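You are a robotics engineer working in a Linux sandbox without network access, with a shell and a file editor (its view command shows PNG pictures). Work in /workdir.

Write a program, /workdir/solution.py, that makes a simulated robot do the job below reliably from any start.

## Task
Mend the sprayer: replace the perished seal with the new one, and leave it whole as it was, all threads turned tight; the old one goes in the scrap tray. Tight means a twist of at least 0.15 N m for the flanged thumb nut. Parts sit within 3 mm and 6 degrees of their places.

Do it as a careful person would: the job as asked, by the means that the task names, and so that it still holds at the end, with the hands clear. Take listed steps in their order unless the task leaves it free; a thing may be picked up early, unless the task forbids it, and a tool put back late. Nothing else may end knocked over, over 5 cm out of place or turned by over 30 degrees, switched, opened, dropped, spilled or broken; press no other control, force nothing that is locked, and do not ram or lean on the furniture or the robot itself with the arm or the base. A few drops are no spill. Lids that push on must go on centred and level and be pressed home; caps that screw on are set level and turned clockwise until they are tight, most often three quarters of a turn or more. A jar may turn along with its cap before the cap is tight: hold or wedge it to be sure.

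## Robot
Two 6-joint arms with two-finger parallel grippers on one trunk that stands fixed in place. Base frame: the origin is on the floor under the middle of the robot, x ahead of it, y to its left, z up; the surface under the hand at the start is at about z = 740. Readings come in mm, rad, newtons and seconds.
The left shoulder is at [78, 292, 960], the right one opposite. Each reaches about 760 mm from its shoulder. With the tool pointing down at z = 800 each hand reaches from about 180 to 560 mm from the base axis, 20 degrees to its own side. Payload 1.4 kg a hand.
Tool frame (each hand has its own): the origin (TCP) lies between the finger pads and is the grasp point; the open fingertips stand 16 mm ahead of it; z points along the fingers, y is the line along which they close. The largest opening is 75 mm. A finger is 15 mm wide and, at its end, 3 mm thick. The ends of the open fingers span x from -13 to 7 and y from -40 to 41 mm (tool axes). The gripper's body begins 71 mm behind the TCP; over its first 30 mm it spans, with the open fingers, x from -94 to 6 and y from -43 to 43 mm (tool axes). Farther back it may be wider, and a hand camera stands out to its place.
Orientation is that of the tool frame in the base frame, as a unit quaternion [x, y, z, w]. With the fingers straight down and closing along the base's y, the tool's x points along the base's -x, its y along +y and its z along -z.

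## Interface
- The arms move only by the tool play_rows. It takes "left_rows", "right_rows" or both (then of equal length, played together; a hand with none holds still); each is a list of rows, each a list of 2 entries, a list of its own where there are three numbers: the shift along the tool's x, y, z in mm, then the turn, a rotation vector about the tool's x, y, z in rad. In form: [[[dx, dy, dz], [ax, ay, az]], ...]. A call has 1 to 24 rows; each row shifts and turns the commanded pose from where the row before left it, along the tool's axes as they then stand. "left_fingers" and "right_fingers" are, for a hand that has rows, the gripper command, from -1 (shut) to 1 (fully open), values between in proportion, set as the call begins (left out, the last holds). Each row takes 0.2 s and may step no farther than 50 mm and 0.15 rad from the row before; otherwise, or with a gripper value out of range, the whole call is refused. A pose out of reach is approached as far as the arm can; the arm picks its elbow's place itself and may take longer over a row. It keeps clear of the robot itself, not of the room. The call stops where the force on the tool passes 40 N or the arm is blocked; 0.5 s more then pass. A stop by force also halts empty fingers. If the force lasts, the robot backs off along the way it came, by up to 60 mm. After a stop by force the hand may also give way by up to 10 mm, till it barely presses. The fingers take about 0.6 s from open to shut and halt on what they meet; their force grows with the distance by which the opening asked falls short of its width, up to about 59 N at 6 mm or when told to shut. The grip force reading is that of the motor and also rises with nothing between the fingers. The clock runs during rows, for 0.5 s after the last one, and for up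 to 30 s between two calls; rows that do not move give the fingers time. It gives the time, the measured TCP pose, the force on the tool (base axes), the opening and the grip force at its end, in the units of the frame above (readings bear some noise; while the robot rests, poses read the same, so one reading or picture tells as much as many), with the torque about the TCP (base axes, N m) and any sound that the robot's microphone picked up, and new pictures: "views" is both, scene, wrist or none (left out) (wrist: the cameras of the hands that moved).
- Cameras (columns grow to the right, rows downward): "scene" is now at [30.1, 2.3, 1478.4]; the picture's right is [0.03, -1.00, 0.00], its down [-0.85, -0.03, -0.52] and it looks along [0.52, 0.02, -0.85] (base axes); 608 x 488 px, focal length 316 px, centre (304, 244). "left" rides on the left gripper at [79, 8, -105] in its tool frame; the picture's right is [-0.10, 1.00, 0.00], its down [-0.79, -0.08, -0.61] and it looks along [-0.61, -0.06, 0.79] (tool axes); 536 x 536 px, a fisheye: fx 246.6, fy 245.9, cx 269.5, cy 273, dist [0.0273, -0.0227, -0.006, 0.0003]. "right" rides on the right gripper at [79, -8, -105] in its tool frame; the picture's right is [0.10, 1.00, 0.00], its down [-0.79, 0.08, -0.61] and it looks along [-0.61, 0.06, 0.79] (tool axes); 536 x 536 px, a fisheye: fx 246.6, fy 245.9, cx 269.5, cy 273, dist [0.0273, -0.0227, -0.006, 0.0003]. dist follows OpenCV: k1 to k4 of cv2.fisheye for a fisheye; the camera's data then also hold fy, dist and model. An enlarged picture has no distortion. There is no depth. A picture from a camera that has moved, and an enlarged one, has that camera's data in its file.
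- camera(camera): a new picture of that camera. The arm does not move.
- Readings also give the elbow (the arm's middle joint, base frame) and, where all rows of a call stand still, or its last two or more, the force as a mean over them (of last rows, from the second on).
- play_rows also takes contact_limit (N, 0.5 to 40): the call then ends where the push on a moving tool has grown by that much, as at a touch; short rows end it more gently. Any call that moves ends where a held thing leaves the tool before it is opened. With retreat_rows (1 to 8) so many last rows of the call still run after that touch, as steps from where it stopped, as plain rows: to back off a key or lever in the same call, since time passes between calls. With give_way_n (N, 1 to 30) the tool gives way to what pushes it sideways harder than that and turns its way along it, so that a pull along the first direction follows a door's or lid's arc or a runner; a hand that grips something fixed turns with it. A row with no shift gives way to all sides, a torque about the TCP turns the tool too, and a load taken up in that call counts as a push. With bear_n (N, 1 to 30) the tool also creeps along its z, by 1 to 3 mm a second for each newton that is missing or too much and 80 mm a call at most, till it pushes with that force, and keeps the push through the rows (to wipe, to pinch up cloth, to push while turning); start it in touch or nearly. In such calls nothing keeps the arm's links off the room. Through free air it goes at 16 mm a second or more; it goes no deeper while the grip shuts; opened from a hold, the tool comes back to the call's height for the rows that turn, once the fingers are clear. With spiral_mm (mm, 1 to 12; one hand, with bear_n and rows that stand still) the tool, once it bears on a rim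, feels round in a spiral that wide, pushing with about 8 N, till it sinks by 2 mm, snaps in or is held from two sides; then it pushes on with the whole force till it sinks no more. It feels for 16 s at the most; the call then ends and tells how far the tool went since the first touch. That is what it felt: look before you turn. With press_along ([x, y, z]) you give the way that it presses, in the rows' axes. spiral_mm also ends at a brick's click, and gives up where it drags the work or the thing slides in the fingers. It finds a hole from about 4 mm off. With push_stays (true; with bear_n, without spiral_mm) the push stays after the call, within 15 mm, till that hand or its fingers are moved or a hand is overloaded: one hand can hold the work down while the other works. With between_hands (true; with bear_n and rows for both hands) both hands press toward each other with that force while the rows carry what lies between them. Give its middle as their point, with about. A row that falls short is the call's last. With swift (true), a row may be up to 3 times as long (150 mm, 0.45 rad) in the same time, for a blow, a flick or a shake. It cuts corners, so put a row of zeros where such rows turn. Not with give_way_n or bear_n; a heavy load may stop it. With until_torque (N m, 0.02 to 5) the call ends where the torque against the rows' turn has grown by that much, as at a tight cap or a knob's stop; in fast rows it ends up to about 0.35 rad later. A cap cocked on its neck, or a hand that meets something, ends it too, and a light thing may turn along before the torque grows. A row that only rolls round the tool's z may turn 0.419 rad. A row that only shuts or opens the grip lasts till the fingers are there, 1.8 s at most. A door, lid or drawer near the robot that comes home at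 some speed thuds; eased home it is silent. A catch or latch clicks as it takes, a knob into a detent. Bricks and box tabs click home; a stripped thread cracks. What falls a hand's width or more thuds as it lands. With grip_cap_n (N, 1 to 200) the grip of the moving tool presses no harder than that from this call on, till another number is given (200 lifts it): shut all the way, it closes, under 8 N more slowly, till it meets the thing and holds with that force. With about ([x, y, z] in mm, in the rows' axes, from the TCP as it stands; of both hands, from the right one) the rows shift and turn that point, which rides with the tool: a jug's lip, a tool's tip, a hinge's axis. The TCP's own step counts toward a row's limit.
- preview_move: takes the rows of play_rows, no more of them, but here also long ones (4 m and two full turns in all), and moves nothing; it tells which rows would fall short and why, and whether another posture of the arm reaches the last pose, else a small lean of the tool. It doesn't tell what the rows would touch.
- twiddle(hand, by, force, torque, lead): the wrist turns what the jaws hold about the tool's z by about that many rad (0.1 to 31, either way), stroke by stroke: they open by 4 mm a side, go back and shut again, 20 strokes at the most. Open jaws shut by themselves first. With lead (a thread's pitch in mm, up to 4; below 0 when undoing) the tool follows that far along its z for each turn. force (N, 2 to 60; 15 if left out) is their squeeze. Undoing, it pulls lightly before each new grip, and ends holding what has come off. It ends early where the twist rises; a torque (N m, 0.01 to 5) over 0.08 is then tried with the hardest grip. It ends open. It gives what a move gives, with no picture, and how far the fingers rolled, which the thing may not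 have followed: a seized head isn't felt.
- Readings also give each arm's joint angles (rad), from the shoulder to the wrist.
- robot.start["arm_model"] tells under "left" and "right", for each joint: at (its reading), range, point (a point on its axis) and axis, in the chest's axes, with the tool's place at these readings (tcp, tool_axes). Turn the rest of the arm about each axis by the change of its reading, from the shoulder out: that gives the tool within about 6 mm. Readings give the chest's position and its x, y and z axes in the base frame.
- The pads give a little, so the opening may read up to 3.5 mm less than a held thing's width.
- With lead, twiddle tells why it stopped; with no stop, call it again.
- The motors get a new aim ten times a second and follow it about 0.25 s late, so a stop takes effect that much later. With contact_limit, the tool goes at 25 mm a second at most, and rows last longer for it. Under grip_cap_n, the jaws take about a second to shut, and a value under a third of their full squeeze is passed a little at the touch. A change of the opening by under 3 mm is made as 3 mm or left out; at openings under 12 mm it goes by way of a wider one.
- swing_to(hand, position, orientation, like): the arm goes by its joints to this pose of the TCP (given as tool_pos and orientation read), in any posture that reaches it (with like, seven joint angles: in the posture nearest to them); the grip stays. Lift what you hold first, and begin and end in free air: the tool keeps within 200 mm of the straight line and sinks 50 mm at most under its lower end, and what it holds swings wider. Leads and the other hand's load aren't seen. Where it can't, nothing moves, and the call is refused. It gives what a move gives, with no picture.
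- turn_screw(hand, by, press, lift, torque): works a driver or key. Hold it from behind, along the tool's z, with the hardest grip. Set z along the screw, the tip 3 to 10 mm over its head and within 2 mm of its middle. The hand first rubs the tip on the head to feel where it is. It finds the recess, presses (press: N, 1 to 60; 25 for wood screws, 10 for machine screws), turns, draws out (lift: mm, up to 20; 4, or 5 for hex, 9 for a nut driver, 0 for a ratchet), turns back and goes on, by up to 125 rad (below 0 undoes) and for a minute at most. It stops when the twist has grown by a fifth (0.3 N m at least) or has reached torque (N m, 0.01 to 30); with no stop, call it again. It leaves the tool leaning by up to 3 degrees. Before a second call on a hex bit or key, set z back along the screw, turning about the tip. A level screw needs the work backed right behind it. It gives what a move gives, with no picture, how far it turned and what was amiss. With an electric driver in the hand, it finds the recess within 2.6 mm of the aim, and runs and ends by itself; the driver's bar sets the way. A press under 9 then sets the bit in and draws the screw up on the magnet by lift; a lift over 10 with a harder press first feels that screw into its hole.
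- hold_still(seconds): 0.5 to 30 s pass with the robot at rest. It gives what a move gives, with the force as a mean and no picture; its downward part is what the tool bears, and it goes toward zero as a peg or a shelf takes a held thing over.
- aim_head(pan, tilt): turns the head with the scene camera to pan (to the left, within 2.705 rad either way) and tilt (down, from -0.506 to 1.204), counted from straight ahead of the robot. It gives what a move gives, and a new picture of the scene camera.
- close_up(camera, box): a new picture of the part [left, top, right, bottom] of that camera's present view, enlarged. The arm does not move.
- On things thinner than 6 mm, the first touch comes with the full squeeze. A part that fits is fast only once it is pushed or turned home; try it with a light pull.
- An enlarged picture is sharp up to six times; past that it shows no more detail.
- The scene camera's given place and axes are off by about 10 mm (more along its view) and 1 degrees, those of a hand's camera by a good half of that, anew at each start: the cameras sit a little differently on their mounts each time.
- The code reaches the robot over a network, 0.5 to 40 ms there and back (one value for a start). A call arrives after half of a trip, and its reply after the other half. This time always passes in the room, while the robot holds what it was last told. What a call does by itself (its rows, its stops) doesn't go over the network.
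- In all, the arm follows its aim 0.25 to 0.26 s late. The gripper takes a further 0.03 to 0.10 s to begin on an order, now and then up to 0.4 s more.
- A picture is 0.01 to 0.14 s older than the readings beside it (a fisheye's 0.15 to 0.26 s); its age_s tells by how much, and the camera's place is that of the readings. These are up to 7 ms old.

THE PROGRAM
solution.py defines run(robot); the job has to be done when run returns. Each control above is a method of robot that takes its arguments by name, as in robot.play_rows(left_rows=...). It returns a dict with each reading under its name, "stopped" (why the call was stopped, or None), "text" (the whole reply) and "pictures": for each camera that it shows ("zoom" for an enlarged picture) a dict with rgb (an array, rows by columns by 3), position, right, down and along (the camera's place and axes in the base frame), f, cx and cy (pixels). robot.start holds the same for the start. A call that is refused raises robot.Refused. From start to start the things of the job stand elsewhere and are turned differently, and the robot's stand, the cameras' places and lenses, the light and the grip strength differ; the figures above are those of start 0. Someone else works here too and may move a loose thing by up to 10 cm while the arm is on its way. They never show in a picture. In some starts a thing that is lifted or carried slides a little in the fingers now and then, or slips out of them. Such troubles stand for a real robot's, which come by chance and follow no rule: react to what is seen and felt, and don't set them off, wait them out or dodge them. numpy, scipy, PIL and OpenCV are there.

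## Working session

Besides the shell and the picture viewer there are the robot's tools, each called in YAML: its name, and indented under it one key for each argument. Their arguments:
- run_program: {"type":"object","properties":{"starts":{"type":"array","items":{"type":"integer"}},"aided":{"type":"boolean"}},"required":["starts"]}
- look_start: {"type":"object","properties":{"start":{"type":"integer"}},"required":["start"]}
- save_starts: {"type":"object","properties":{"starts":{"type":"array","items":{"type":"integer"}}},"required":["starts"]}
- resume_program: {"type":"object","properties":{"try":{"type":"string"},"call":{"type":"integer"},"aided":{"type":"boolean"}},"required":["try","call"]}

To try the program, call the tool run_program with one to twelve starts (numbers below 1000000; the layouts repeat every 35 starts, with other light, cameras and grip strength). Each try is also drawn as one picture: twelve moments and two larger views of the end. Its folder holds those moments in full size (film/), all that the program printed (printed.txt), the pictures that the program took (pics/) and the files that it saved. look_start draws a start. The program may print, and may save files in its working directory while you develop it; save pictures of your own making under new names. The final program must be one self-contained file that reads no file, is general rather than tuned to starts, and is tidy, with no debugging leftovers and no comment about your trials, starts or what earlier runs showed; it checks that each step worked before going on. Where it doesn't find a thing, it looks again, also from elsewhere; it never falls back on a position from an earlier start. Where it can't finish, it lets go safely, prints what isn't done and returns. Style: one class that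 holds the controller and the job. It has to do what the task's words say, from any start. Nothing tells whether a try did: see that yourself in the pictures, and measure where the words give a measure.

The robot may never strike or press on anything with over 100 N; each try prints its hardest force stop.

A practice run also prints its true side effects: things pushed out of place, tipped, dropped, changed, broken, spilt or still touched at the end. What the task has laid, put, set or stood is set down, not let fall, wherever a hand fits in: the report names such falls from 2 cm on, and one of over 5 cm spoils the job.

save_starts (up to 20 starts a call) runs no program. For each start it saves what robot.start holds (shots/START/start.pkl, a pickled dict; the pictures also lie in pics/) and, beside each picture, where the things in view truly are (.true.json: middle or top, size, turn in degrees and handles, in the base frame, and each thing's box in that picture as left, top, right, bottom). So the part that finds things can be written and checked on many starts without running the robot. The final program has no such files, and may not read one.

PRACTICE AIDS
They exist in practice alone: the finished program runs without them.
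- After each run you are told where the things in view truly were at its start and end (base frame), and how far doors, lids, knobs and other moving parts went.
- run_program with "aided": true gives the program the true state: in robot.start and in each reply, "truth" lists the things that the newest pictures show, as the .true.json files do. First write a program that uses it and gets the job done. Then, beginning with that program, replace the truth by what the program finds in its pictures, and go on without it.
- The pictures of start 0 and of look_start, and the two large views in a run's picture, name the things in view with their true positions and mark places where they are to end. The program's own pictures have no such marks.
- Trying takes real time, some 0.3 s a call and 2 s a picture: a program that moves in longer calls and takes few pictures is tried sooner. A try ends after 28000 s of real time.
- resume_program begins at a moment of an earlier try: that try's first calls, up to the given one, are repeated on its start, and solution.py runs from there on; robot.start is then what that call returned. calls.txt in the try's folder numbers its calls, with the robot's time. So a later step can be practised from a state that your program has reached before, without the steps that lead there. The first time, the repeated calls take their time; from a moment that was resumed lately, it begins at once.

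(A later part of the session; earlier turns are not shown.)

View /workdir/runs/047_start20021/film.png

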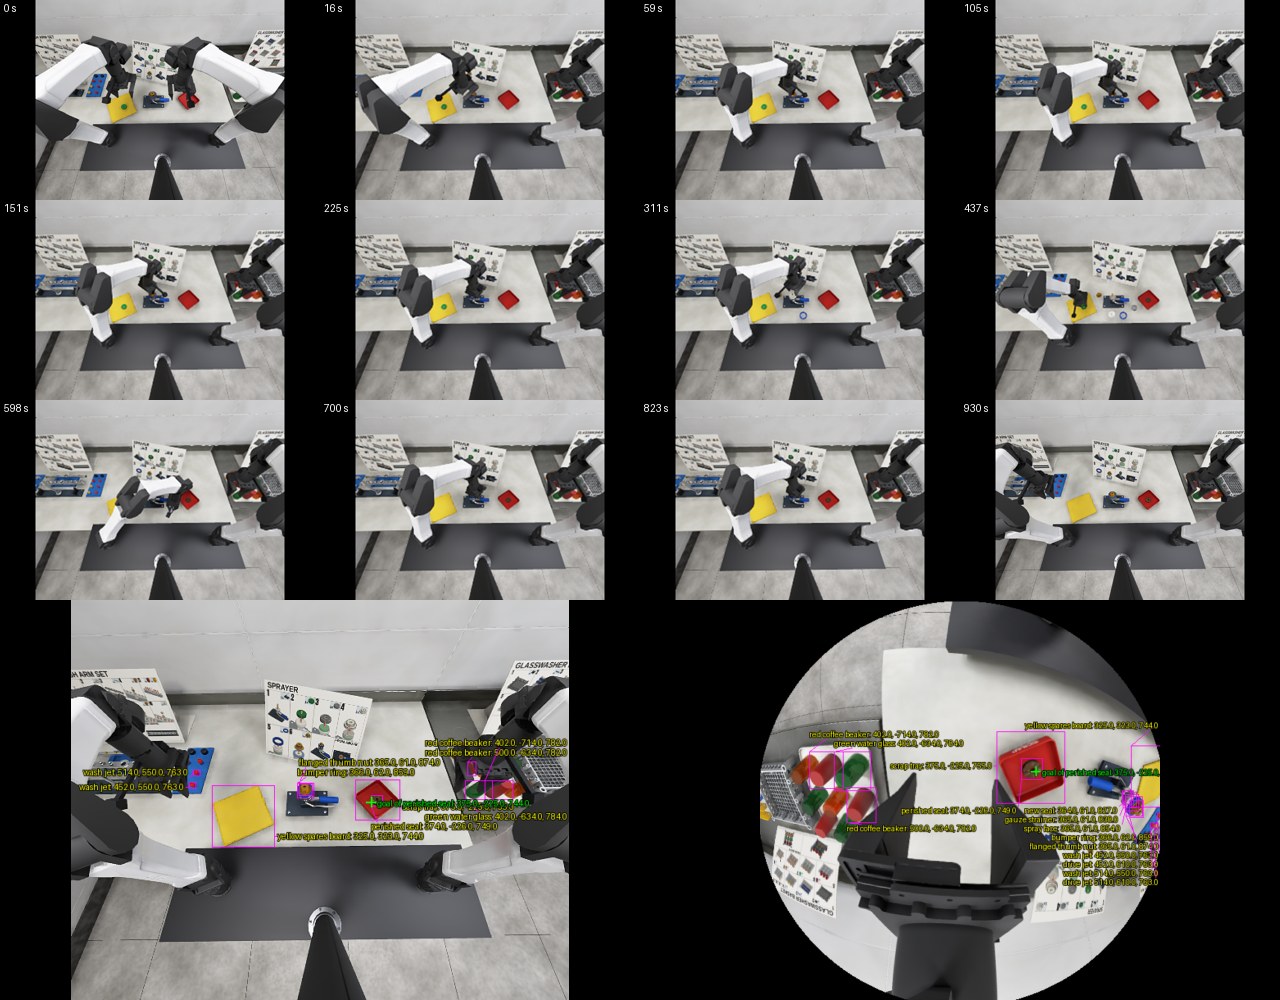

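```bash
cd /workdir && ls runs/047_start31042 && head -5 runs/047_start31042/calls.txt | cut -c1-300 && sed -n 420,900p solution.py
```

```text
calls.txt
film
film.png
pics
printed.txt
solution.py
1 0.1 s preview_move
2 3.0 s play_rows
3 3.0 s preview_move
4 6.2 s play_rows
5 6.2 s camera
        return inside

    # ------------------------------------------------------------------ fitting shapes to edges

    def edge_offsets(self, view, pixels, normals, reach):
        """How far along each normal the best edge lies, in pixels, and how strong it is."""
        steps = np.arange(-reach - 1.5, reach + 1.6, 0.5)
        values = self.sample(view["image"], pixels[:, None] + steps[:, None] * normals[:, None])
        light = (values[:, 2:] + values[:, :-2]).mean(-1) / 2
        slope = np.sqrt(((values[:, 2:] - values[:, :-2]) ** 2).mean(-1) * 140 / (light + 20))
        before, middle, after, steps = slope[:, :-2], slope[:, 1:-1], slope[:, 2:], steps[2:-2]
        merit = middle * (middle >= before) * (middle > after) * np.exp(-0.5 * (steps / (0.8 * reach)) ** 2)
        best = np.arange(len(pixels)), merit.argmax(1)
        bend = np.minimum(before[best] - 2 * middle[best] + after[best], -1e-6)
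        found = merit[best] > 0
        return found * (steps[best[1]] + 0.25 * (before[best] - after[best]) / bend), found * middle[best]

    def match(self, view, shape, pose, reach):
        """Pair the shape's visible edge points with the picture's edges within reach mm."""
        points, tangents = shape(self.apply(self.inverse(pose), view["eye"]))
        points, tangents = self.apply(pose, points), tangents @ pose[:3, :3].T
        pixels = self.project(view, points)
        keep = self.shows(view, pixels)
        for place, tubes, boxes in view["solids"]:
            local = self.inverse(view["pose"] @ place)
            keep &= ~self.hidden(self.apply(local, points), self.apply(local, view["eye"]), tubes, boxes)
        if keep.sum() < 3:
            return None
        points, pixels = points[keep], pixels[keep]
        along = self.unit(self.project(view, points + 0.2 * tangents[keep]) - pixels)
        normals = along[:, ::-1] * [-1, 1]
        reach = max(1.5, reach * view["f"][0] / np.linalg.norm(points.mean(0) - view["eye"]))
        offsets, strength = self.edge_offsets(view, pixels, normals, reach)
        slopes = np.stack([((self.project(view, points + 0.1 * axis) - pixels) * normals).sum(1) * 10
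                           for axis in np.eye(3)], 1)
        return points, slopes, offsets, np.clip((strength - 1.5) / 5, 0, 1), np.full(len(points), reach / 3)

    def fit(self, views, shape, pose, reaches, middle=(0, 0, 0), doubt=(30, 30, 30, 0.2, 0.2, 0.2), prior=None):
        """Refine a shape's pose on the edges; gives the pose and the share of edge points that agree."""
        prior = pose if prior is None else prior
        stiffness, centre = np.diag(1 / np.square(doubt, dtype=float)), self.pose(at=middle)
        for reach in reaches:
            pairs = [pair for pair in (self.match(view, shape, pose, reach) for view in views) if pair]
            if not pairs:
                return pose, 0.0
            points, slopes, offsets, trust, spread = map(np.concatenate, zip(*pairs))
            pivot = self.apply(pose, middle)
            jacobian = np.hstack([slopes, np.cross(points - pivot, slopes)])
            pull, step = stiffness @ self.gap(prior @ centre, pose @ centre), np.zeros(6)
            for _ in range(6):
                weight = trust / (1 + ((offsets - jacobian @ step) / spread) ** 2) ** 2 / (2 * spread) ** 2
                step = np.linalg.solve(stiffness + jacobian.T @ (jacobian * weight[:, None]),
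                                       pull + jacobian.T @ (weight * offsets))
            pose = self.nudged(pose, step[:3], step[3:], pivot)
        return pose, float(np.mean((np.abs(offsets - jacobian @ step) < 2 * spread) * (trust > 0.2)))

    @staticmethod
    def edge_field(view, blur):
        """The direction of the edges at each pixel (as a doubled angle), whatever their contrast."""
        image = np.sqrt(view["image"] + 10)
        gx, gy = cv2.Sobel(image, cv2.CV_32F, 1, 0) / 8, cv2.Sobel(image, cv2.CV_32F, 0, 1) / 8
        xx, xy, yy = (gx * gx).mean(2), (gx * gy).mean(2), (gy * gy).mean(2)
        return cv2.GaussianBlur(np.dstack([xx - yy, 2 * xy]) / (xx + yy + 0.04)[..., None], (0, 0), blur)

    def agreement(self, view, field, points, tangents):
        """For each row of edge points, how well the picture's edges run along them."""
        pixels = self.project(view, points)
        u, v = np.moveaxis(self.unit(self.project(view, points + 0.5 * tangents) - pixels), -1, 0)
        edges = self.sample(field, pixels)
        return ((edges[..., 0] * (v * v - u * u) - edges[..., 1] * 2 * u * v) * self.shows(view, pixels)).mean(1)

    def sweep(self, view, shape, poses, middle, span, step, keep=4):
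        """Swing each pose about the camera by up to span rad; gives the poses that suit the edges best."""
        field, eye, found = self.edge_field(view, max(1.0, 0.6 * step * view["f"][0])), view["eye"], []
        grid = np.arange(-span, span + 1e-9, step)
        for pose in poses:
            points, tangents = shape(self.apply(self.inverse(pose), eye))
            sight = self.unit(self.apply(pose, middle) - eye)
            across = self.unit(np.cross(sight, view["pose"][:3, 1]))
            turns = (grid[:, None, None] * across + grid[:, None] * np.cross(sight, across)).reshape(-1, 3)
            swings = Rotation.from_rotvec(turns).as_matrix().transpose(0, 2, 1)
            merit = self.agreement(view, field, (self.apply(pose, points) - eye) @ swings + eye,
                                   tangents @ pose[:3, :3].T @ swings)
            found.append((merit.max(), self.nudged(pose, turn=turns[merit.argmax()], about=eye)))
        return [pose for _, pose in sorted(found, key=lambda item: -item[0])[:keep]]

    # ------------------------------------------------------------------ shapes

    @staticmethod
    def circle(radius, z, centre=(0, 0)):
        angles = np.linspace(0, 2 * np.pi, int(12 + 2.5 * radius), endpoint=False)
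        cos, sin = np.cos(angles), np.sin(angles)
        return (np.stack([centre[0] + radius * cos, centre[1] + radius * sin, z + 0 * cos], 1),
                np.stack([-sin, cos, 0 * cos], 1))

    def line(self, start, end, spacing):
        start, way = np.asarray(start, float), np.subtract(end, start)
        count = max(1, int(np.linalg.norm(way) / spacing))
        return start + ((np.arange(count) + 0.5) / count)[:, None] * way, np.tile(self.unit(way), (count, 1))

    def rod(self, start, end, radius, eye, spacing):
        """The two outlines of a cylinder."""
        axis = self.unit(np.subtract(end, start))
        toward = eye - start - axis * (axis @ (eye - start))
        cos = min(1.0, radius / np.linalg.norm(toward))
        toward = self.unit(toward)
        sides = [radius * (cos * toward + s * np.sqrt(1 - cos * cos) * np.cross(axis, toward)) for s in (-1, 1)]
        return [self.line(start + side, end + side, spacing) for side in sides]

    def hidden(self, points, eye, tubes=(), boxes=()):
        """Which points a tube about z (radii, heights) or a box hides from the eye."""
        steps = np.r_[np.arange(0.7, 12, 0.7), np.arange(12, 40, 1.5), np.arange(40, 170, 3.0)]
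        rays = points[:, None] + steps[:, None] * self.unit(eye - points)[:, None]
        radius, z = np.hypot(rays[..., 0], rays[..., 1]), rays[..., 2]
        inside = np.zeros(radius.shape, bool)
        for inner, outer, bottom, top in tubes:
            inside |= (radius > inner + 0.4) & (radius < outer - 0.4) & (z > bottom + 0.4) & (z < top - 0.4)
        for low, high in boxes:
            inside |= ((rays > low) & (rays < high)).all(-1)
        return inside.any(1)

    def visible(self, edges, eye, tubes=(), boxes=()):
        points, tangents = (np.vstack(column) for column in zip(*edges))
        keep = ~self.hidden(points, eye, tubes, boxes)
        return points[keep], tangents[keep]

    def finger_shape(self, eye):
        """The outline of the fully open fingertips in the tool's frame."""
        edges = [self.line(np.multiply(start, (1, side, 1)), np.multiply(end, (1, side, 1)), spacing)
                 for outline, spacing in FINGER_OUTLINE for start, end in zip(outline, outline[1:])
                 for side in (-1, 1)]
        return self.visible(edges, eye)

    @staticmethod
    def hand_boxes(opening):
        """Boxes in the tool's frame that hold the fingers and the gripper's body."""
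        boxes = [((-95, -45, -150), (8, 45, -68))]
        for back, top, bottom, thick in ((-10, 8, 16.5, 4), (-24, -4, 10, 6), (-45, -24, -4, 12), (-95, -90, -24, 28)):
            inner, outer = opening / 2 + 0.5, opening / 2 + thick
            boxes += [((back, inner, top), (7.5, outer, bottom)), ((back, -outer, top), (7.5, -inner, bottom))]
        return boxes

    def part_edges(self, name, z=0.0):
        part = self.parts[name]
        return ([self.circle(radius, z + height) for radius, height in part["circles"]],
                [(inner, outer, z + bottom, z + top) for inner, outer, bottom, top in part["tubes"]])

    def part_shape(self, name, blocked=(), squash=1.0):
        """The shape of a part that stands on z = 0, squashed along y and partly hidden by further tubes."""
        edges, tubes = self.part_edges(name)
        scale = np.array([1, squash, 1])
        return lambda eye: [column * scale for column in self.visible(edges, eye / scale, [*tubes, *blocked])]

    def stand_shape(self, eye):
        """The shape of the stand with the parts that are on it now."""
        edges, tubes = [self.circle(2.96, STEM_TOP), self.circle(4.45, 125.3)], list(VALVE_TUBES)
        edges += self.rod(84 * UP, 124 * UP, 4.45, eye, 1.5) + self.rod(126 * UP, 137.5 * UP, 3.95, eye, 1.0)
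        if not self.stack:
            edges.append(self.circle(25, 82))
        for axis, (half, other) in enumerate((PLATE, PLATE[::-1])):
            for side in (-1, 1):
                out, along = side * np.eye(3)[axis], (other - 5) * np.eye(3)[1 - axis]
                middle = out * (half - 0.2) + UP * (4.2 if eye @ out > half else 11.7)
                edges.append(self.line(middle - along, middle + along, 5.0))
        edges += [self.circle(5.15, 15.4, (x, y)) for x in (-42.25, 42.25) for y in (-72.25, 72.25)]
        for name in self.stack:
            more, solid = self.part_edges(name, self.parts[name]["seat"])
            edges, tubes = edges + more, tubes + solid
        handle = self.rod(np.array([0, -65, 39.8]), np.array([0, -122, 30.6]), 12.7, eye, 5.0)
        block = ((-22, -25, 0), (22, 25, 45))
        pieces = (self.visible(edges, eye, tubes, [block, ((-12, -127, 20), (12, -14, 55))]),
                  self.visible(handle, eye, tubes, [block]))
        return tuple(np.vstack(column) for column in zip(*pieces))

    # ------------------------------------------------------------------ finding the stand

    def top_view(self, view, x, y, z):
        """The picture as seen from straight above, on the grid x by y at height z, and what of it is shown."""
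        points = np.stack([*np.meshgrid(x, y, indexing="ij"), np.full((len(x), len(y)), float(z))], -1)
        pixels = self.project(view, points)
        return self.sample(view["image"], pixels), self.shows(view, pixels)

    def dark_plates(self, view):
        """The likeliest places and turns of the stand's plate, a dark oblong on a light table."""
        x, y = np.arange(250, 720, 4.0), np.arange(-500, 500, 4.0)
        light = np.log(self.top_view(view, x, y, 10)[0].mean(2) + 15)
        u, v = np.meshgrid(*[np.arange(-132, 133, 4.0)] * 2, indexing="ij")
        yaws, merits = np.arange(0, np.pi, np.pi / 18), []
        for yaw in yaws:
            a, b = u * np.cos(yaw) + v * np.sin(yaw), v * np.cos(yaw) - u * np.sin(yaw)
            within = np.abs(a) < PLATE[0], np.abs(b) < PLATE[1]
            zones = [within[0] & within[1]]
            zones += [within[1] & (np.abs(s * a - PLATE[0] - 14) < 8) for s in (-1, 1)]
            zones += [within[0] & (np.abs(s * b - PLATE[1] - 14) < 8) for s in (-1, 1)]
            means = [cv2.filter2D(light, -1, zone / zone.sum()) for zone in zones]
            merits.append(np.min(means[1:], 0) + np.mean(means[1:], 0) - 2 * means[0])
        merits = np.array(merits)
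        for _ in range(3):
            k, i, j = np.unravel_index(merits.argmax(), merits.shape)
            merits[:, np.hypot(x[:, None] - x[i], y - y[j]) < 100] = -np.inf
            yield np.array([x[i], y[j], 0]), yaws[k]

    def find_stand(self):
        """Find the stand with the head's camera and make it the origin of the bench frame."""
        whole, middle, doubt = self.look("scene"), 50 * UP, (30, 30, 10, 0.02, 0.02, 0.2)
        for at, yaw in self.dark_plates(whole):
            near = self.zoom("scene", whole, at + middle, 170)
            guesses = [self.pose((yaw + half + turn) * UP, at)
                       for half in (0, np.pi) for turn in (-0.2, -0.1, 0, 0.1, 0.2)]
            stand, share = max((self.fit([near], self.stand_shape, guess, (6, 4, 3, 2, 1.5), middle, doubt)
                                for guess in self.sweep(near, self.stand_shape, guesses, middle, 0.04, 0.004)),
                               key=lambda fit: fit[1])
            if share > 0.55:
                foot = self.at_height(near, self.apply(stand, middle), middle[2]) - middle
                self.room = self.inverse(self.pose(np.arctan2(stand[1, 0], stand[0, 0]) * UP, foot)) @ self.room
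                self.base = {hand: self.room for hand in HANDS}
                return True
        return False

    def find_fingers(self, hand):
        """See where the open fingertips are, which tells how the hand's camera sits on its mount."""
        tool, middle, whole = self.tool(hand), 10 * UP, self.look(hand)
        tips = self.apply(tool, middle)
        guesses = [self.nudged(tool, (tips - whole["eye"]) * k) for k in np.arange(-0.12, 0.13, 0.04)]
        views = [dict(view, solids=[]) for view in (whole, self.zoom(hand, whole, tips, 56))]
        doubt = (30, 30, 30, 0.02, 0.02, 0.02)
        seen, share = max((self.fit(views, self.finger_shape,
                                    self.nudged(tool, self.apply(guess, middle) - tips),
                                    (3, 2, 1, 1, 0.6, 0.4), middle, doubt)
                           for guess in self.sweep(whole, self.finger_shape, guesses, middle, 0.14, 0.008)),
                          key=lambda fit: fit[1])
        if share < 0.75:
            return False
        self.mount[hand] = self.inverse(seen) @ tool @ self.mount[hand]
        return True

    def fit_stand(self, views):
        """The stand's pose in a hand's views, sought ever more widely, and the share of edges that agree."""
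        middle, here, fine = 70 * UP, np.eye(4), (3, 2, 1.2, 0.8, 0.6)
        best = self.fit(views, self.stand_shape, here, fine, middle)
        sight = middle - views[0]["eye"]
        for size, span in ((0.025, 0.06), (0.08, 0.22)):
            if best[1] > 0.75:
                break
            guesses = [self.nudged(here, sight * depth, self.unit(sight) * roll + UP * yaw, middle)
                       for depth in (-size, 0, size) for roll in (-size, 0, size) for yaw in (-size, 0, size)]
            coarse = np.array([6, 5, 4, 3, 2]) * (0.3 + 9 * size)
            for guess in self.sweep(views[0], self.stand_shape, guesses, middle, span, span / 14, 6):
                guess = self.fit(views[:1], self.stand_shape, guess, coarse, middle)[0]
                best = max(best, self.fit(views, self.stand_shape, guess, fine, middle), key=lambda fit: fit[1])
        return best

    def sight_stand(self, hand, views):
        """Correct the arm's model and a hand's views by the stand in them; tells whether it was seen."""
        stand, share = self.fit_stand(views)
        if share < 0.62:
            return False
        self.learn(hand, self.inverse(stand) @ self.tool(hand))
        for view in views:
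            view["pose"] = self.inverse(stand) @ view["pose"]
            view["eye"] = view["pose"][:3, 3]
        return True

    # ------------------------------------------------------------------ finding loose things

    def observe(self, hand, at, radius=48):
        whole = self.look(hand)
        return [whole, self.zoom(hand, whole, np.asarray(at, float), radius)]

    def tint(self, view, points):
        """The colour along each row of points, whatever its brightness."""
        colour = np.log(self.sample(view["image"], self.project(view, points)) + 6)
        return np.median(colour[..., [0, 2]] - colour[..., [1]], axis=1)

    def off_tint(self, view, name, places, turn=np.eye(3)):
        """How far the colour at each place is from a part's own; 1 is the most that light explains."""
        part = self.parts[name]
        patch = self.circle(*part["patch"])[0][::5] @ turn.T
        tolerance = 0.24 + 0.3 * np.linalg.norm(part["tint"])
        return np.linalg.norm(self.tint(view, places[:, None] + patch) - part["tint"], axis=1) / tolerance

    def fit_part(self, view, name, guesses, doubt, span=0.04, blocked=(), squash=1.0):
        """Fit a part near one of the guesses; gives its pose, or None if it is not there."""
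        shape, middle = self.part_shape(name, blocked, squash), self.parts[name]["height"] / 2 * UP
        sight = self.unit(self.apply(guesses[0], middle) - view["eye"])
        guesses = [self.nudged(guess, sight * depth) for guess in guesses for depth in (-5, 0, 5)]
        pose, share = max((self.fit([view], shape, guess, (2, 1.5, 1, 0.7, 0.5), middle, doubt)
                           for guess in self.sweep(view, shape, guesses, middle, span, 0.005)),
                          key=lambda fit: fit[1])
        off_tint = self.off_tint(view, name, pose[None, :3, 3], pose[:3, :3] * (1, squash, 1))[0]
        return pose if share > 0.6 and off_tint < 1 else None

    def either_way_up(self, name, find):
        """The pose that find gives for a part taken as upright, or else as upside down, which it then counts as."""
        for part in filter(None, (PARTS[name], UPTURNED.get(name))):
            self.parts[name] = part
            pose = find()
            if pose is not None:
                return pose
        self.parts[name] = PARTS[name]
        return None

    def fit_lying(self, view, name, at):
        """Fit a part that lies near a point, flat or else leaning on something; gives its pose, or None."""
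        flat = [self.pose(at=at), self.pose(at=at + 10 * UP)]
        leaning = [self.pose(0.28 * way, at + 5 * UP) for way in self.circle(1, 0)[0][::2]]
        for guesses, tilt in ((flat, 0.03), (leaning, 0.15)):
            pose = self.either_way_up(
                name, lambda: self.fit_part(view, name, guesses, (30, 30, 10, tilt, tilt, 0.01), 0.1))
            if pose is not None:
                return pose
        return None

    @staticmethod
    def on_plate(at):
        return bool((np.abs(at[:2]) < PLATE).all())

    def tinted_places(self, view, name, centre, span, wrong):
        """The places within span of a point that have a thing's colour, but for those known to be wrong."""
        grid = np.arange(-span, span + 1, 3.0)
        places = centre + np.stack([*np.meshgrid(grid, grid), np.zeros((len(grid),) * 2)], -1).reshape(-1, 3)
        keep = self.shows(view, self.project(view, places)) & (self.off_tint(view, name, places) < 1)
        keep &= ~self.hidden(places + 5 * UP, view["eye"], [(-1, 26, 0, 110)])
        taken = [(pose[:3, 3], 28) for other, pose in self.lying.items() if other not in (name, "tray")]
        for at, radius in taken + [(at, 15) for at in wrong]:
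            keep &= np.linalg.norm(places[:, :2] - at[:2], axis=1) > radius
        return places[keep]

    def spot_tray(self, view, centre, span):
        """The tray's pose from its red outline, which is its rim on the far sides and its foot on the near ones."""
        part, eye = PARTS["tray"], view["eye"]
        grid = np.arange(-span - 100, span + 101, 2.0)
        image, shown = self.top_view(view, centre[0] + grid, centre[1] + grid, part["height"])
        red = shown & (image[..., 0] + 6 > 2 * (image[..., 1:].max(-1) + 6))
        red = cv2.morphologyEx(red.astype(np.uint8), cv2.MORPH_OPEN, np.ones((3, 3)))
        for outline in cv2.findContours(red, cv2.RETR_EXTERNAL, cv2.CHAIN_APPROX_SIMPLE)[0]:
            points = centre[:2] + grid[outline[:, 0, ::-1]] - eye[:2]
            yaw = np.radians(cv2.minAreaRect(points.astype(np.float32))[2])
            axes = self.pose(yaw * UP)[:2, :2]
            sides = np.array([(points @ axes).max(0), (-points @ axes).max(0)]) + 1
            sides[sides < 0] *= eye[2] / (eye[2] - part["height"])
            if np.abs(sides.sum(0) - 2 * part["radius"]).max() < 12 and cv2.contourArea(outline) > 2500:
                return self.pose(yaw * UP, np.r_[eye[:2] + axes @ (sides[0] - sides[1]) / 2, 0])
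        return None

    def spot(self, view, name, centre, span, wrong=()):
        """The pose of a thing that lies within span of a point, roughly, or None."""
        if name == "tray":
            return self.spot_tray(view, centre, span)
        return self.either_way_up(name, lambda: self.spot_part(view, name, centre, span, wrong))

    def spot_part(self, view, name, centre, span, wrong):
        shape, places = self.part_shape(name), self.tinted_places(view, name, centre, span, wrong)
        if not len(places):
            return None
        field = self.edge_field(view, max(1.0, 1.8 * view["f"][0] / np.linalg.norm(centre - view["eye"])))
        points, tangents = (column[::1 + len(column) // 120] for column in shape(view["eye"] - np.median(places, 0)))
        merit, fits = self.agreement(view, field, places[:, None] + points, tangents), []
        middle, doubt = self.parts[name]["height"] / 2 * UP, (30, 30, 10, 0.15, 0.15, 0.2)
        for _ in range(3):
            best = places[merit.argmax()]
            pose, share = self.fit([view], shape, self.pose(at=best), (5, 4, 4, 3, 3, 2, 2, 1.5, 1), middle, doubt)
            z = 14 if self.on_plate(best) else 4
            if share > 0.62 and abs(pose[2, 3] - z) < 10 + 0.06 * view["eye"][2]:
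                fits.append((share, self.at_height(view, pose[:3, 3], z)))
            merit[np.linalg.norm(places - best, axis=1) < 12] = -1
        fits.sort(key=lambda fit: -fit[0])
        return next((self.pose(at=at) for _, at in fits if self.off_tint(view, name, at[None])[0] < 1), None)

    def search(self, name, near, wrong=()):
        """Look for a thing all over the bench: with the head's camera, then with those of the hands."""
        nearest = 70 - self.ahead(self.hand, np.zeros(3))
        tiles = [np.array([max(x, nearest), y, 4.0]) for x in (-260, -100, 60) for y in range(-400, 401, 160)]
        tiles.sort(key=lambda tile: np.linalg.norm(tile - near))
        self.use(None)
        whole = self.look("scene")
        for tile in tiles:
            if len(self.tinted_places(whole, name, tile, 90, wrong)):
                view = self.zoom("scene", whole, tile, 100 + self.parts[name]["radius"])
                pose = self.spot(view, name, tile, 90, wrong)
                if pose is not None:
                    return pose
        for tile in tiles:
            for hand in sorted(HANDS, key=lambda hand: hand != self.hand):
                above = self.lookout(hand, self.stance((min(tile[0], 0), tile[1], 190), self.heading(hand, tile), 0.1))
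                if self.reaches(hand, above):
                    self.use(hand)
                    self.travel(hand, above)
                    pose = self.spot(self.look(hand), name, tile, 110, wrong)
                    if pose is not None:
                        return pose
                    break
        raise Unfinished(f"the {name} was not found")

    def bare_places(self, view):
        """Places on the table or the spares board round which the view shows nothing lying."""
        x, y = np.arange(-230, 130, 2.5), np.arange(-330, 420, 2.5)
        image, shown = self.top_view(view, x, y, 3)
        grid = np.stack([*np.meshgrid(x, y, indexing="ij"), np.zeros(shown.shape)], -1)
        colour = cv2.GaussianBlur(np.log(image + 10), (0, 0), 0.8)
        rough = np.hypot(*np.gradient(colour, axis=(0, 1))).max(-1) > 0.035
        places = []
        for z, tint in BARE_TINTS.items():
            bare = shown & ~rough & (np.linalg.norm(colour[..., [0, 2]] - colour[..., [1]] - tint, axis=-1) < 0.3)
            if z == 0:
                regions = cv2.connectedComponents(bare.astype(np.uint8), connectivity=4)[1]
                bare = np.isin(regions, regions[bare & (np.abs(grid[..., :2]) < np.add(PLATE, 30)).all(-1)])
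            room = 2.5 * cv2.distanceTransform(np.pad(bare, 1).astype(np.uint8), cv2.DIST_L2, 5)[1:-1, 1:-1]
            places += list(grid[::4, ::4][room[::4, ::4] > 38] + z * UP)
        return places

    # ------------------------------------------------------------------ keeping clear

    def obstacles(self):
        """What stands on the bench: pose, half sizes of a rectangle, a radius round it, and the top."""
        things = {"valve": (np.eye(4), (0, 0), 30, STEM_TOP + 12 * ("nut" in self.stack)),
                  "plate": (np.eye(4), PLATE, 0, 16),
                  "handle": (self.pose(at=(0, -55, 0)), (10, 60), 15, 58)}
        for name, pose in self.lying.items():
            part, half = self.parts[name], 50 if name == "tray" else 0
            things[name] = pose, (half, half), part["radius"] - half, pose[2, 3] + part["height"]
        return things

    def clearance(self, points, but=()):
        """How near the points come to anything on the bench but the things named."""
        least = np.inf
        for name, (pose, half, radius, top) in self.obstacles().items():
            if name not in but:
                local = self.apply(self.inverse(pose), points)[:, :2]
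                beside = np.linalg.norm(np.maximum(np.abs(local) - half, 0), axis=1) - radius
                least = min(least, np.maximum(beside, points[:, 2] - top).min())
        return least

    def hull(self, hand, opening):
        """Points round the hand, its camera and what it holds, in the tool's frame."""
        shares = np.mgrid[0:1:5j, 0:1:3j, 0:1:2j].reshape(3, -1).T
        boxes = self.hand_boxes(opening) + [((0, -25, -150), (100, 25, -88))]
        points = [low + shares * np.subtract(high, low) for low, high in boxes]
        if self.held[hand]:
            name, pose = self.held[hand]
            points.append(self.apply(pose, self.circle(self.parts[name]["radius"], 0)[0][::4]))
        return np.vstack(points)

    def raised(self, hand, pose, height):
        """The pose raised to a height, leaning as much more as the arm needs to reach it."""
        pose, heading = self.nudged(pose, max(0, height - pose[2, 3]) * UP), self.heading(hand, pose[:3, 3])
        axis = np.array([np.sin(heading), -np.cos(heading), 0])
        leaning = (self.nudged(pose, turn=lean * axis) for lean in np.arange(0, 0.6, 0.06))
        return next((other for other in leaning if self.reaches(hand, other)), pose)

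    def travel(self, hand, goal):
        """Go to a pose by way of the lowest height at which the hand clears everything."""
        hull = self.hull(hand, self.now[hand + "_grip_width"])
        for _ in range(3):
            start, ends = self.tool(hand), []
            if np.linalg.norm(self.gap(goal, start) * (1, 1, 0, 100, 100, 100)) > 10:
                for height in range(65, 220, 15):
                    ends = [self.raised(hand, pose, height) for pose in (start, goal)]
                    path = self.line_of_poses(hand, *ends, 25)
                    if (all(self.clearance(self.apply(pose, hull)) > 14 for pose in path)
                            and self.clear_of_body(hand, *ends)):
                        break
            if self.move(hand, *ends, goal):
                return
            self.move(hand, self.nudged(self.tool(hand), 25 * UP), speed=15)
        raise Unfinished(f"the {hand} hand's way is blocked")

    def lookout(self, hand, pose):
        """The pose, moved ahead and up as far as the camera needs to see past the robot's platform."""
        short = max(0, -self.ahead(hand, self.apply(pose, CAMERA)))
        return self.raised(hand, self.nudged(pose, short * self.room[:3, 0]), pose[2, 3] + short)

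    def park(self, hand):
        """Take a hand out of the way, to its own side and high above the table."""
        goal = self.base[hand] @ self.stance((280, SIDE[hand] * 410, TABLE_Z + 260), 0, 0)
        if self.tool(hand)[2, 2] > -0.5:
            self.bend(hand, goal)
        self.travel(hand, goal)

    def use(self, hand):
        """Give the bench to one hand, or to none."""
```

```bash
cd /workdir && sed -n 900,1250p solution.py
```

```text
        """Give the bench to one hand, or to none."""
        if self.active not in (None, hand):
            self.park(self.active)
        self.active = hand
        if hand and not self.sightings[hand]:
            self.calibrate(hand)

    def pinch(self, at, heading, lean):
        """The tool pose whose fingers stand round an upright axis, with their lowest corners at a point."""
        tool = self.stance((0, 0, 0), heading, lean)
        corner = 3.2 * np.cos(lean) + max(3.6 * np.sin(lean), -5.5 * np.sin(lean))
        return self.nudged(tool, at + corner * UP - self.apply(tool, PINCH))

    def holding(self, hand, at, heading):
        """The tool pose that keeps the held part level, with its foot at a point."""
        pose, tool = self.held[hand][1], self.stance((0, 0, 0), heading, 0)
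        axis = (tool @ pose)[:3, 2]
        tool = self.nudged(tool, turn=self.unit(np.cross(axis, UP)) * np.arccos(min(1.0, axis[2])))
        return self.nudged(tool, at - (tool @ pose)[:3, 3])

    def held_at(self, hand):
        """Where the foot of the held part is."""
        return (self.tool(hand) @ self.held[hand][1])[:3, 3]

    def best_heading(self, hand, at, pose_at, name, least=-np.inf, but=()):
        """The heading in reach at which the hand has the most room round a part, or None."""
        opening = self.parts[name]["grip"][1] + 17
        own, hull, options = self.heading(hand, at), self.hull(hand, opening), []
        for turn in np.arange(-1.5, 1.6, 0.15):
            tool = pose_at(own + turn)
            room = self.clearance(self.apply(tool, hull), (name, *but))
            if room > least and abs(own + turn) < 2.2:
                options.append((min(room, 16) - 2 * abs(turn), own + turn, tool))
        forward, wider = self.room[:3, 0], max(0, opening - self.now[hand + "_grip_width"]) / 2
        for _, heading, tool in sorted(options, key=lambda option: -option[0]):
            spare = 10 + wider * abs(tool[:3, 1] @ forward)
            poses = self.nudged(tool, 70 * UP), self.nudged(tool, -spare * forward - 8 * UP)
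            aloft = (self.raised(hand, pose, 170) for pose in (self.tool(hand), tool))
            if all(self.reaches(hand, pose) for pose in poses) and self.clear_of_body(hand, *aloft, *poses):
                return heading
        return None

    def in_range(self, hand, at, lean):
        """Whether a hand that faces a place comes down to it with this lean."""
        return self.reaches(hand, self.pinch(at + 70 * UP, self.heading(hand, at), lean))

    def grip_heading(self, hand, name, at, lean, least=-np.inf):
        """The best heading to grip a part that lies at a place, with at least this much room, or None."""
        tips, under = at + self.parts[name]["grip"][0] * UP, ["plate"] * self.on_plate(at)
        return self.best_heading(hand, at, lambda heading: self.pinch(tips, heading, lean), name, least, under)

    # ------------------------------------------------------------------ the grip

    def grip(self, hand, name, hard=False):
        """Shut the fingers on a part; tells whether the opening then is the part's width."""
        _, width, force = self.parts[name]["grip"]
        return self.parts[name]["least"] < self.fingers(hand, 0, HARD_GRIP if hard else force) < width + 1.5

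    def release(self, hand, name):
        """Open the fingers wide enough for a part, and wider than whatever they are shut on."""
        self.held[hand] = None
        opening, width = self.parts[name]["grip"][1] + 17, self.now[hand + "_grip_width"]
        if self.now[hand + "_grasp_force"] > 5:
            opening = max(opening, width + 8)
        if abs(width - opening) > 3:
            self.fingers(hand, opening)

    def sight_held(self, hand, views):
        """See how the held part sits in the fingers; tells whether it is seen there."""
        name, in_hand = self.held[hand]
        tool, width = self.tool(hand), self.parts[name]["grip"][1]
        squash = min(1.0, (self.now[hand + "_grip_width"] + 0.8) / width) if self.parts[name].get("soft") else 1.0
        level = tool @ self.pose((0, np.arctan2(in_hand[0, 2], in_hand[2, 2]), 0), in_hand[:3, 3])
        guesses = [self.nudged(level, turn=tool[:3, 1] * tilt, about=self.apply(tool, PINCH))
                   for tilt in (0, -0.2, 0.2)]
        pose = self.fit_part(views[1], name, guesses, (10, 10, 10, 0.1, 0.1, 0.01), 0.06, squash=squash)
        if pose is None or np.linalg.norm(pose[:3, 3] - level[:3, 3]) > 10:
            return False
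        self.held[hand] = name, self.inverse(tool) @ pose
        for view in views:
            view["solids"].append((self.inverse(view["pose"]) @ pose, [
                (-1, outer + 1, bottom - 1, top + 1) for _, outer, bottom, top in self.parts[name]["tubes"]], ()))
        return True

    def lower(self, hand, goal, beyond=9):
        """Let the tool down toward a pose until it is borne, and ease off; gives its height over the pose."""
        height = aim = self.tool(hand)[2, 3] - goal[2, 3]
        while aim > -beyond and height - aim < (3 if height < 3 else 6):
            aim -= np.clip(aim - 1, 3, 9)
            self.move(hand, self.nudged(goal, aim * UP), speed=8, free=False)
            height = self.tool(hand)[2, 3] - goal[2, 3]
        self.move(hand, self.nudged(goal, (height + 1) * UP), speed=8, free=False)
        return height

    # ------------------------------------------------------------------ getting ready

    def stroke_ends(self, hand, lean):
        """The headings between which a hand can turn about the stem, or None if it cannot work there."""
        own = self.heading(hand, (0, 0, 0))
        if not all(self.reaches(hand, self.pinch(z * UP, own, lean)) for z in (75, 190)):
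            return None
        ends = [own, own]
        for end, step in enumerate((-0.1, 0.1)):
            while (abs(ends[end] - own) < 1.55 and abs(ends[end]) < 2.1
                   and self.reaches(hand, self.pinch(165 * UP, ends[end] + step, lean))):
                ends[end] += step
        return tuple(ends)

    def best_hand(self, target=None):
        """The hand and lean for the stem, with the ends of its stroke: long strokes, little lean, a target in range."""
        def merit(option):
            hand, lean, (low, high) = option
            return (high - low - 3 * lean + 0.7 * (hand == "left") + 0.3 * (hand == self.active)
                    + 9 * (target is not None and self.in_range(hand, target, lean - 0.04)))

        options = [(hand, lean, self.stroke_ends(hand, lean)) for hand in HANDS for lean in (0.18, 0.27, 0.36, 0.45)]
        options = [option for option in options if option[2]]
        if not options:
            raise Unfinished("the sprayer is out of reach")
        return max(options, key=merit)

    def choose_hand(self, target=None):
        """Give the work on the stem to the best hand; its reach is known well only once it is calibrated."""
        self.hand, self.lean, self.stroke = self.best_hand(target)
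        calibrated = bool(self.sightings[self.hand])
        self.use(self.hand)
        self.facing = self.heading(self.hand, (0, 0, 0))
        if not calibrated:
            self.choose_hand(target)

    def calibrate(self, hand):
        """Learn where a hand's camera and its tool truly are, from its fingertips and from the stand."""
        own, mounted = self.heading(hand, (0, 0, 0)), False
        self.fingers(hand, 75)
        for back, z, turn, lean in ((110, 240, 0, 0.1), (60, 225, 0, 0.3), (30, 200, 0.5, 0.35), (30, 200, -0.5, 0.35),
                                    (150, 215, 0.3, 0.3), (150, 215, -0.3, 0.3)):
            poses = (self.stance((-far * np.cos(own), -far * np.sin(own), z), own + turn, lean)
                     for far in range(back, 400, 30))
            pose = next((pose for pose in poses if self.reaches(hand, pose)), None)
            if pose is None or len(self.sightings[hand]) == 3:
                continue
            self.travel(hand, pose)
            mounted = mounted or self.find_fingers(hand)
            if mounted:
                self.sight_stand(hand, self.observe(hand, 120 * UP))
        if not self.sightings[hand]:
            raise Unfinished(f"the {hand} hand's camera could not be calibrated")

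    def prepare(self):
        """Find the stand, the new seal, the tray and a place that both hands reach."""
        for hand in HANDS:
            self.park(hand)
        for pan, tilt in ((0, 0.9), (0.3, 1.0), (-0.3, 1.0), (None, None)):
            if self.find_stand():
                break
            if pan is None:
                raise Unfinished("the sprayer was not found")
            self.call("aim_head", pan=pan, tilt=tilt)
        for name in ("new seal", "tray"):
            self.lying[name] = self.search(name, np.zeros(3))
        main, lean, _ = self.best_hand()
        leans = {hand: lean if hand == main else 0.25 for hand in HANDS}
        self.handover = next((at for at in self.free_places(self.look("scene"), "new seal")
                              if all(self.in_range(hand, at, lean - 0.08) for hand, lean in leans.items())
                              and all(self.grip_heading(hand, "new seal", at, lean, 12) is not None
                                      for hand, lean in leans.items())), None)

    # ------------------------------------------------------------------ lying parts

    def hover(self, hand, name, lean, room):
        """Bring a hand over a lying part; gives its heading there, or None if it cannot grip it that way."""
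        at = self.lying[name][:3, 3]
        if self.grip_heading(hand, name, at, lean, room) is None:
            return None
        self.use(hand)  # a preview names one hindrance only, so ask again with the other arm out of the way
        heading = self.grip_heading(hand, name, at, lean, room)
        if heading is not None:
            self.release(hand, name)
            above = self.pinch(at + (self.parts[name]["height"] + 24) * UP, heading, lean)
            with suppress(Unfinished):
                self.travel(hand, self.lookout(hand, above))
                return heading
        return None

    def approach(self, hand, name, lean, room):
        """Hover over a lying part and see exactly where it is; gives the pose that grips it, if in reach."""
        wrong = []
        for _ in range(8):
            part, at = self.parts[name], self.lying[name][:3, 3]
            heading = self.hover(hand, name, lean, room)
            if heading is None:
                return None
            views = self.observe(hand, at + part["height"] / 2 * UP, 52)
            pose = self.fit_lying(views[1], name, at)
            if pose is None:
                wrong.append(at)
                pose = self.spot(views[0], name, at, 140, wrong)
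            elif np.linalg.norm(pose[:3, 3] - at) < 16 and self.parts[name] is part:
                self.lying[name] = pose
                return self.pinch(self.apply(pose, part["grip"][0] * UP), heading, lean)
            self.lying[name] = self.search(name, at, wrong) if pose is None else pose
        raise Unfinished(f"the {name} was not found")

    def take_lying(self, hand, name, lean, room):
        """Pick a part up from where it lies; tells whether the hand reaches it with this much room."""
        for _ in range(4):
            tool = self.approach(hand, name, lean, room)
            if tool is None:
                return False
            self.settle(hand, self.nudged(tool, (self.parts[name]["height"] + 2) * UP), 1.5, tries=2)
            if self.settle(hand, tool, 1.0, speed=10, tries=4) and self.grip(hand, name):
                self.held[hand] = name, self.inverse(self.tool(hand)) @ self.lying[name]
                lifted = self.nudged(tool, 22 * UP)
                self.move(hand, lifted, self.lookout(hand, lifted), speed=12)
                if self.sight_held(hand, self.observe(hand, self.held_at(hand))):
                    del self.lying[name]
                    return True
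                self.move(hand, lifted, self.nudged(tool, 2 * UP), speed=12)
            self.release(hand, name)
            self.move(hand, self.nudged(tool, 30 * UP), speed=15)
        raise Unfinished(f"the {name} could not be picked up")

    def set_down(self, hand, at, heading):
        """Stand the held part at a place and let go; tells whether the place bore it at the right height."""
        name, goal = self.held[hand][0], self.holding(hand, at, heading)
        goal = self.nudged(goal, max(0, at[2] - self.apply(goal, FINGERTIP)[2]) * UP)
        self.travel(hand, self.nudged(goal, 18 * UP))
        borne = -11 < self.lower(hand, goal, 15) < 13
        if borne:
            self.lying[name] = self.pose(at=np.r_[self.held_at(hand)[:2], at[2]])
            self.release(hand, name)
        self.move(hand, self.nudged(goal, 32 * UP), speed=15)
        return borne

    def free_places(self, view, name, handing_over=False):
        """Places with room for a part, the handiest first; one is kept free for handing parts over."""
        def cost(at):
            apart = np.inf if self.handover is None else np.linalg.norm(at - self.handover)
            if handing_over and apart < np.inf:
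                return apart
            cramped = max(0, 140 - self.ahead(self.hand, at)) + max(0, at[0] - 20)
            return np.linalg.norm(at) + 4 * cramped + 300 * (apart < 75)

        places = [at for at in self.bare_places(view) if self.clearance(at[None]) > self.parts[name]["radius"] + 14]
        places = sorted((at for at in places if name != "nut" or at[2] == 0), key=cost)
        while places:
            at = places[0]
            places = [other for other in places if np.linalg.norm(other - at) > 18]
            yield at

    def lay_down(self, hand, taker, lean):
        """Lay the held part on a bare place from which a hand can take it again with this lean."""
        name = self.held[hand][0]
        for camera in (hand, "scene", hand):
            if camera == "scene":
                self.park(hand)
            for at in self.free_places(self.look(camera), name, taker != hand):
                if not self.in_range(taker, at, lean):
                    continue
                heading = self.best_heading(hand, at, lambda h: self.holding(hand, at, h), name, 9)
                if heading is None or self.grip_heading(taker, name, at, lean, 9) is None:
                    continue
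                if self.set_down(hand, at, heading):
                    return self.check_lying(hand, name)
        raise Unfinished(f"there is no room to lay the {name} down")

    def check_lying(self, hand, name):
        """See that a part lies where the hand has just left it, or else find it."""
        at = self.lying[name][:3, 3]
        views = self.observe(hand, at + self.parts[name]["height"] / 2 * UP)
        pose = self.fit_lying(views[1], name, at)
        if pose is None:
            self.locate(name, at)
        else:
            self.lying[name] = pose

    def locate(self, name, at):
        """Find a part that has gone astray from a point: on the stem, close by or anywhere."""
        self.lying.pop(name, None)
        self.parts[name] = PARTS[name]
        if np.linalg.norm(at[:2]) > 45 or self.sight_on_stem(name) is None:
            near = np.array([at[0], at[1], 4.0])
            pose = self.spot(self.look(self.active), name, near, 140)
            self.lying[name] = self.search(name, near) if pose is None else pose

    def meeting(self, giver):
        """The pose in which a hand holds a part out for the other, high between the arms, with its free end first."""
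        turn = Rotation.from_euler("ZXZ", SIDE[giver] * np.array([-0.15, np.pi / 2, np.pi / 2])).as_matrix()
        return self.room @ self.pose(turn, (300, 0, TABLE_Z + 370))

    def take_offered(self, hand, name, pose):
        """Grip a part that the other hand holds out at about this pose; tells whether that worked."""
        self.release(hand, name)
        self.bend(hand, pose @ self.pinch(65 * UP, 0, 0))
        for height in (44, 30, self.parts[name]["grip"][0]):
            view = self.observe(hand, self.apply(pose, 10 * UP), 58)[1]
            pose = self.fit_part(view, name, [pose], (30, 30, 30, 0.1, 0.1, 0.1), 0.13)
            if pose is None or not self.settle(hand, pose @ self.pinch(height * UP, 0, 0), 1.0, speed=10):
                return False
        if self.grip(hand, name):
            self.held[hand] = name, self.inverse(self.tool(hand)) @ pose
        else:
            self.release(hand, name)
        return bool(self.held[hand])

    def turn_over(self, giver):
        """Pass an upturned part to the other hand, which takes it by its head."""
        (name, in_hand), taker = self.held[giver], HANDS[giver == "left"]
        self.use(taker)
        self.use(giver)
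        upturned, pose = self.parts[name], self.meeting(giver)
        flip = self.pose((np.pi, 0, 0), upturned["height"] * UP)
        self.bend(giver, pose @ self.pose(-SIDE[giver] * np.pi / 2 * UP) @ flip @ self.inverse(in_hand))
        self.parts[name] = PARTS[name]
        if self.take_offered(taker, name, pose):
            self.release(giver, name)
            self.active = taker
        else:
            self.parts[name] = upturned
        idle = giver if self.active == taker else taker
        self.move(idle, self.tool(idle) @ self.pose(at=-50 * UP), speed=12)
        self.park(idle)
        self.park(self.active)

    def fetch(self, name, hand, lean):
        """Get a lying part into a hand; one that lies out of reach, askew or upside down is first laid down anew."""
        ways = [(hand, lean)] + [(helper, slant) for slant in (0.3, 0.0, 0.55, -0.12, -0.25) for helper in HANDS]
        for _ in range(4):
            way = next((way for room in (-1, -8, -20) for way in ways
                        if self.take_lying(way[0], name, way[1], room)), None)
            if way is None:
                break
            if self.parts[name] is not PARTS[name] and way[1] >= 0:
                self.turn_over(self.active)
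            elif way == ways[0] and (self.tool(hand) @ self.held[hand][1])[2, 2] > np.cos(0.16):
                return
            self.lay_down(self.active, hand, lean)
        raise Unfinished(f"the {name} lies out of reach")

    def tray_heading(self, hand, pose_at):
        at = self.apply(self.lying["tray"], 4 * UP)
        return self.best_heading(hand, at, lambda heading: pose_at(at, heading), "old seal", but=["tray"])

    def scrap(self):
        """Lay the old seal in the tray, with a hand that reaches there."""
        for _ in range(8):
            hand, at = self.active, self.lying["tray"][:3, 3]
            holds = hand and self.held[hand]
            heading = self.tray_heading(hand, lambda at, h: self.holding(hand, at, h)) if holds else None
            if heading is None:
                ways = ((helper, lean) for lean in (0.25, 0.1, 0.5) for helper in HANDS[::-1]
```

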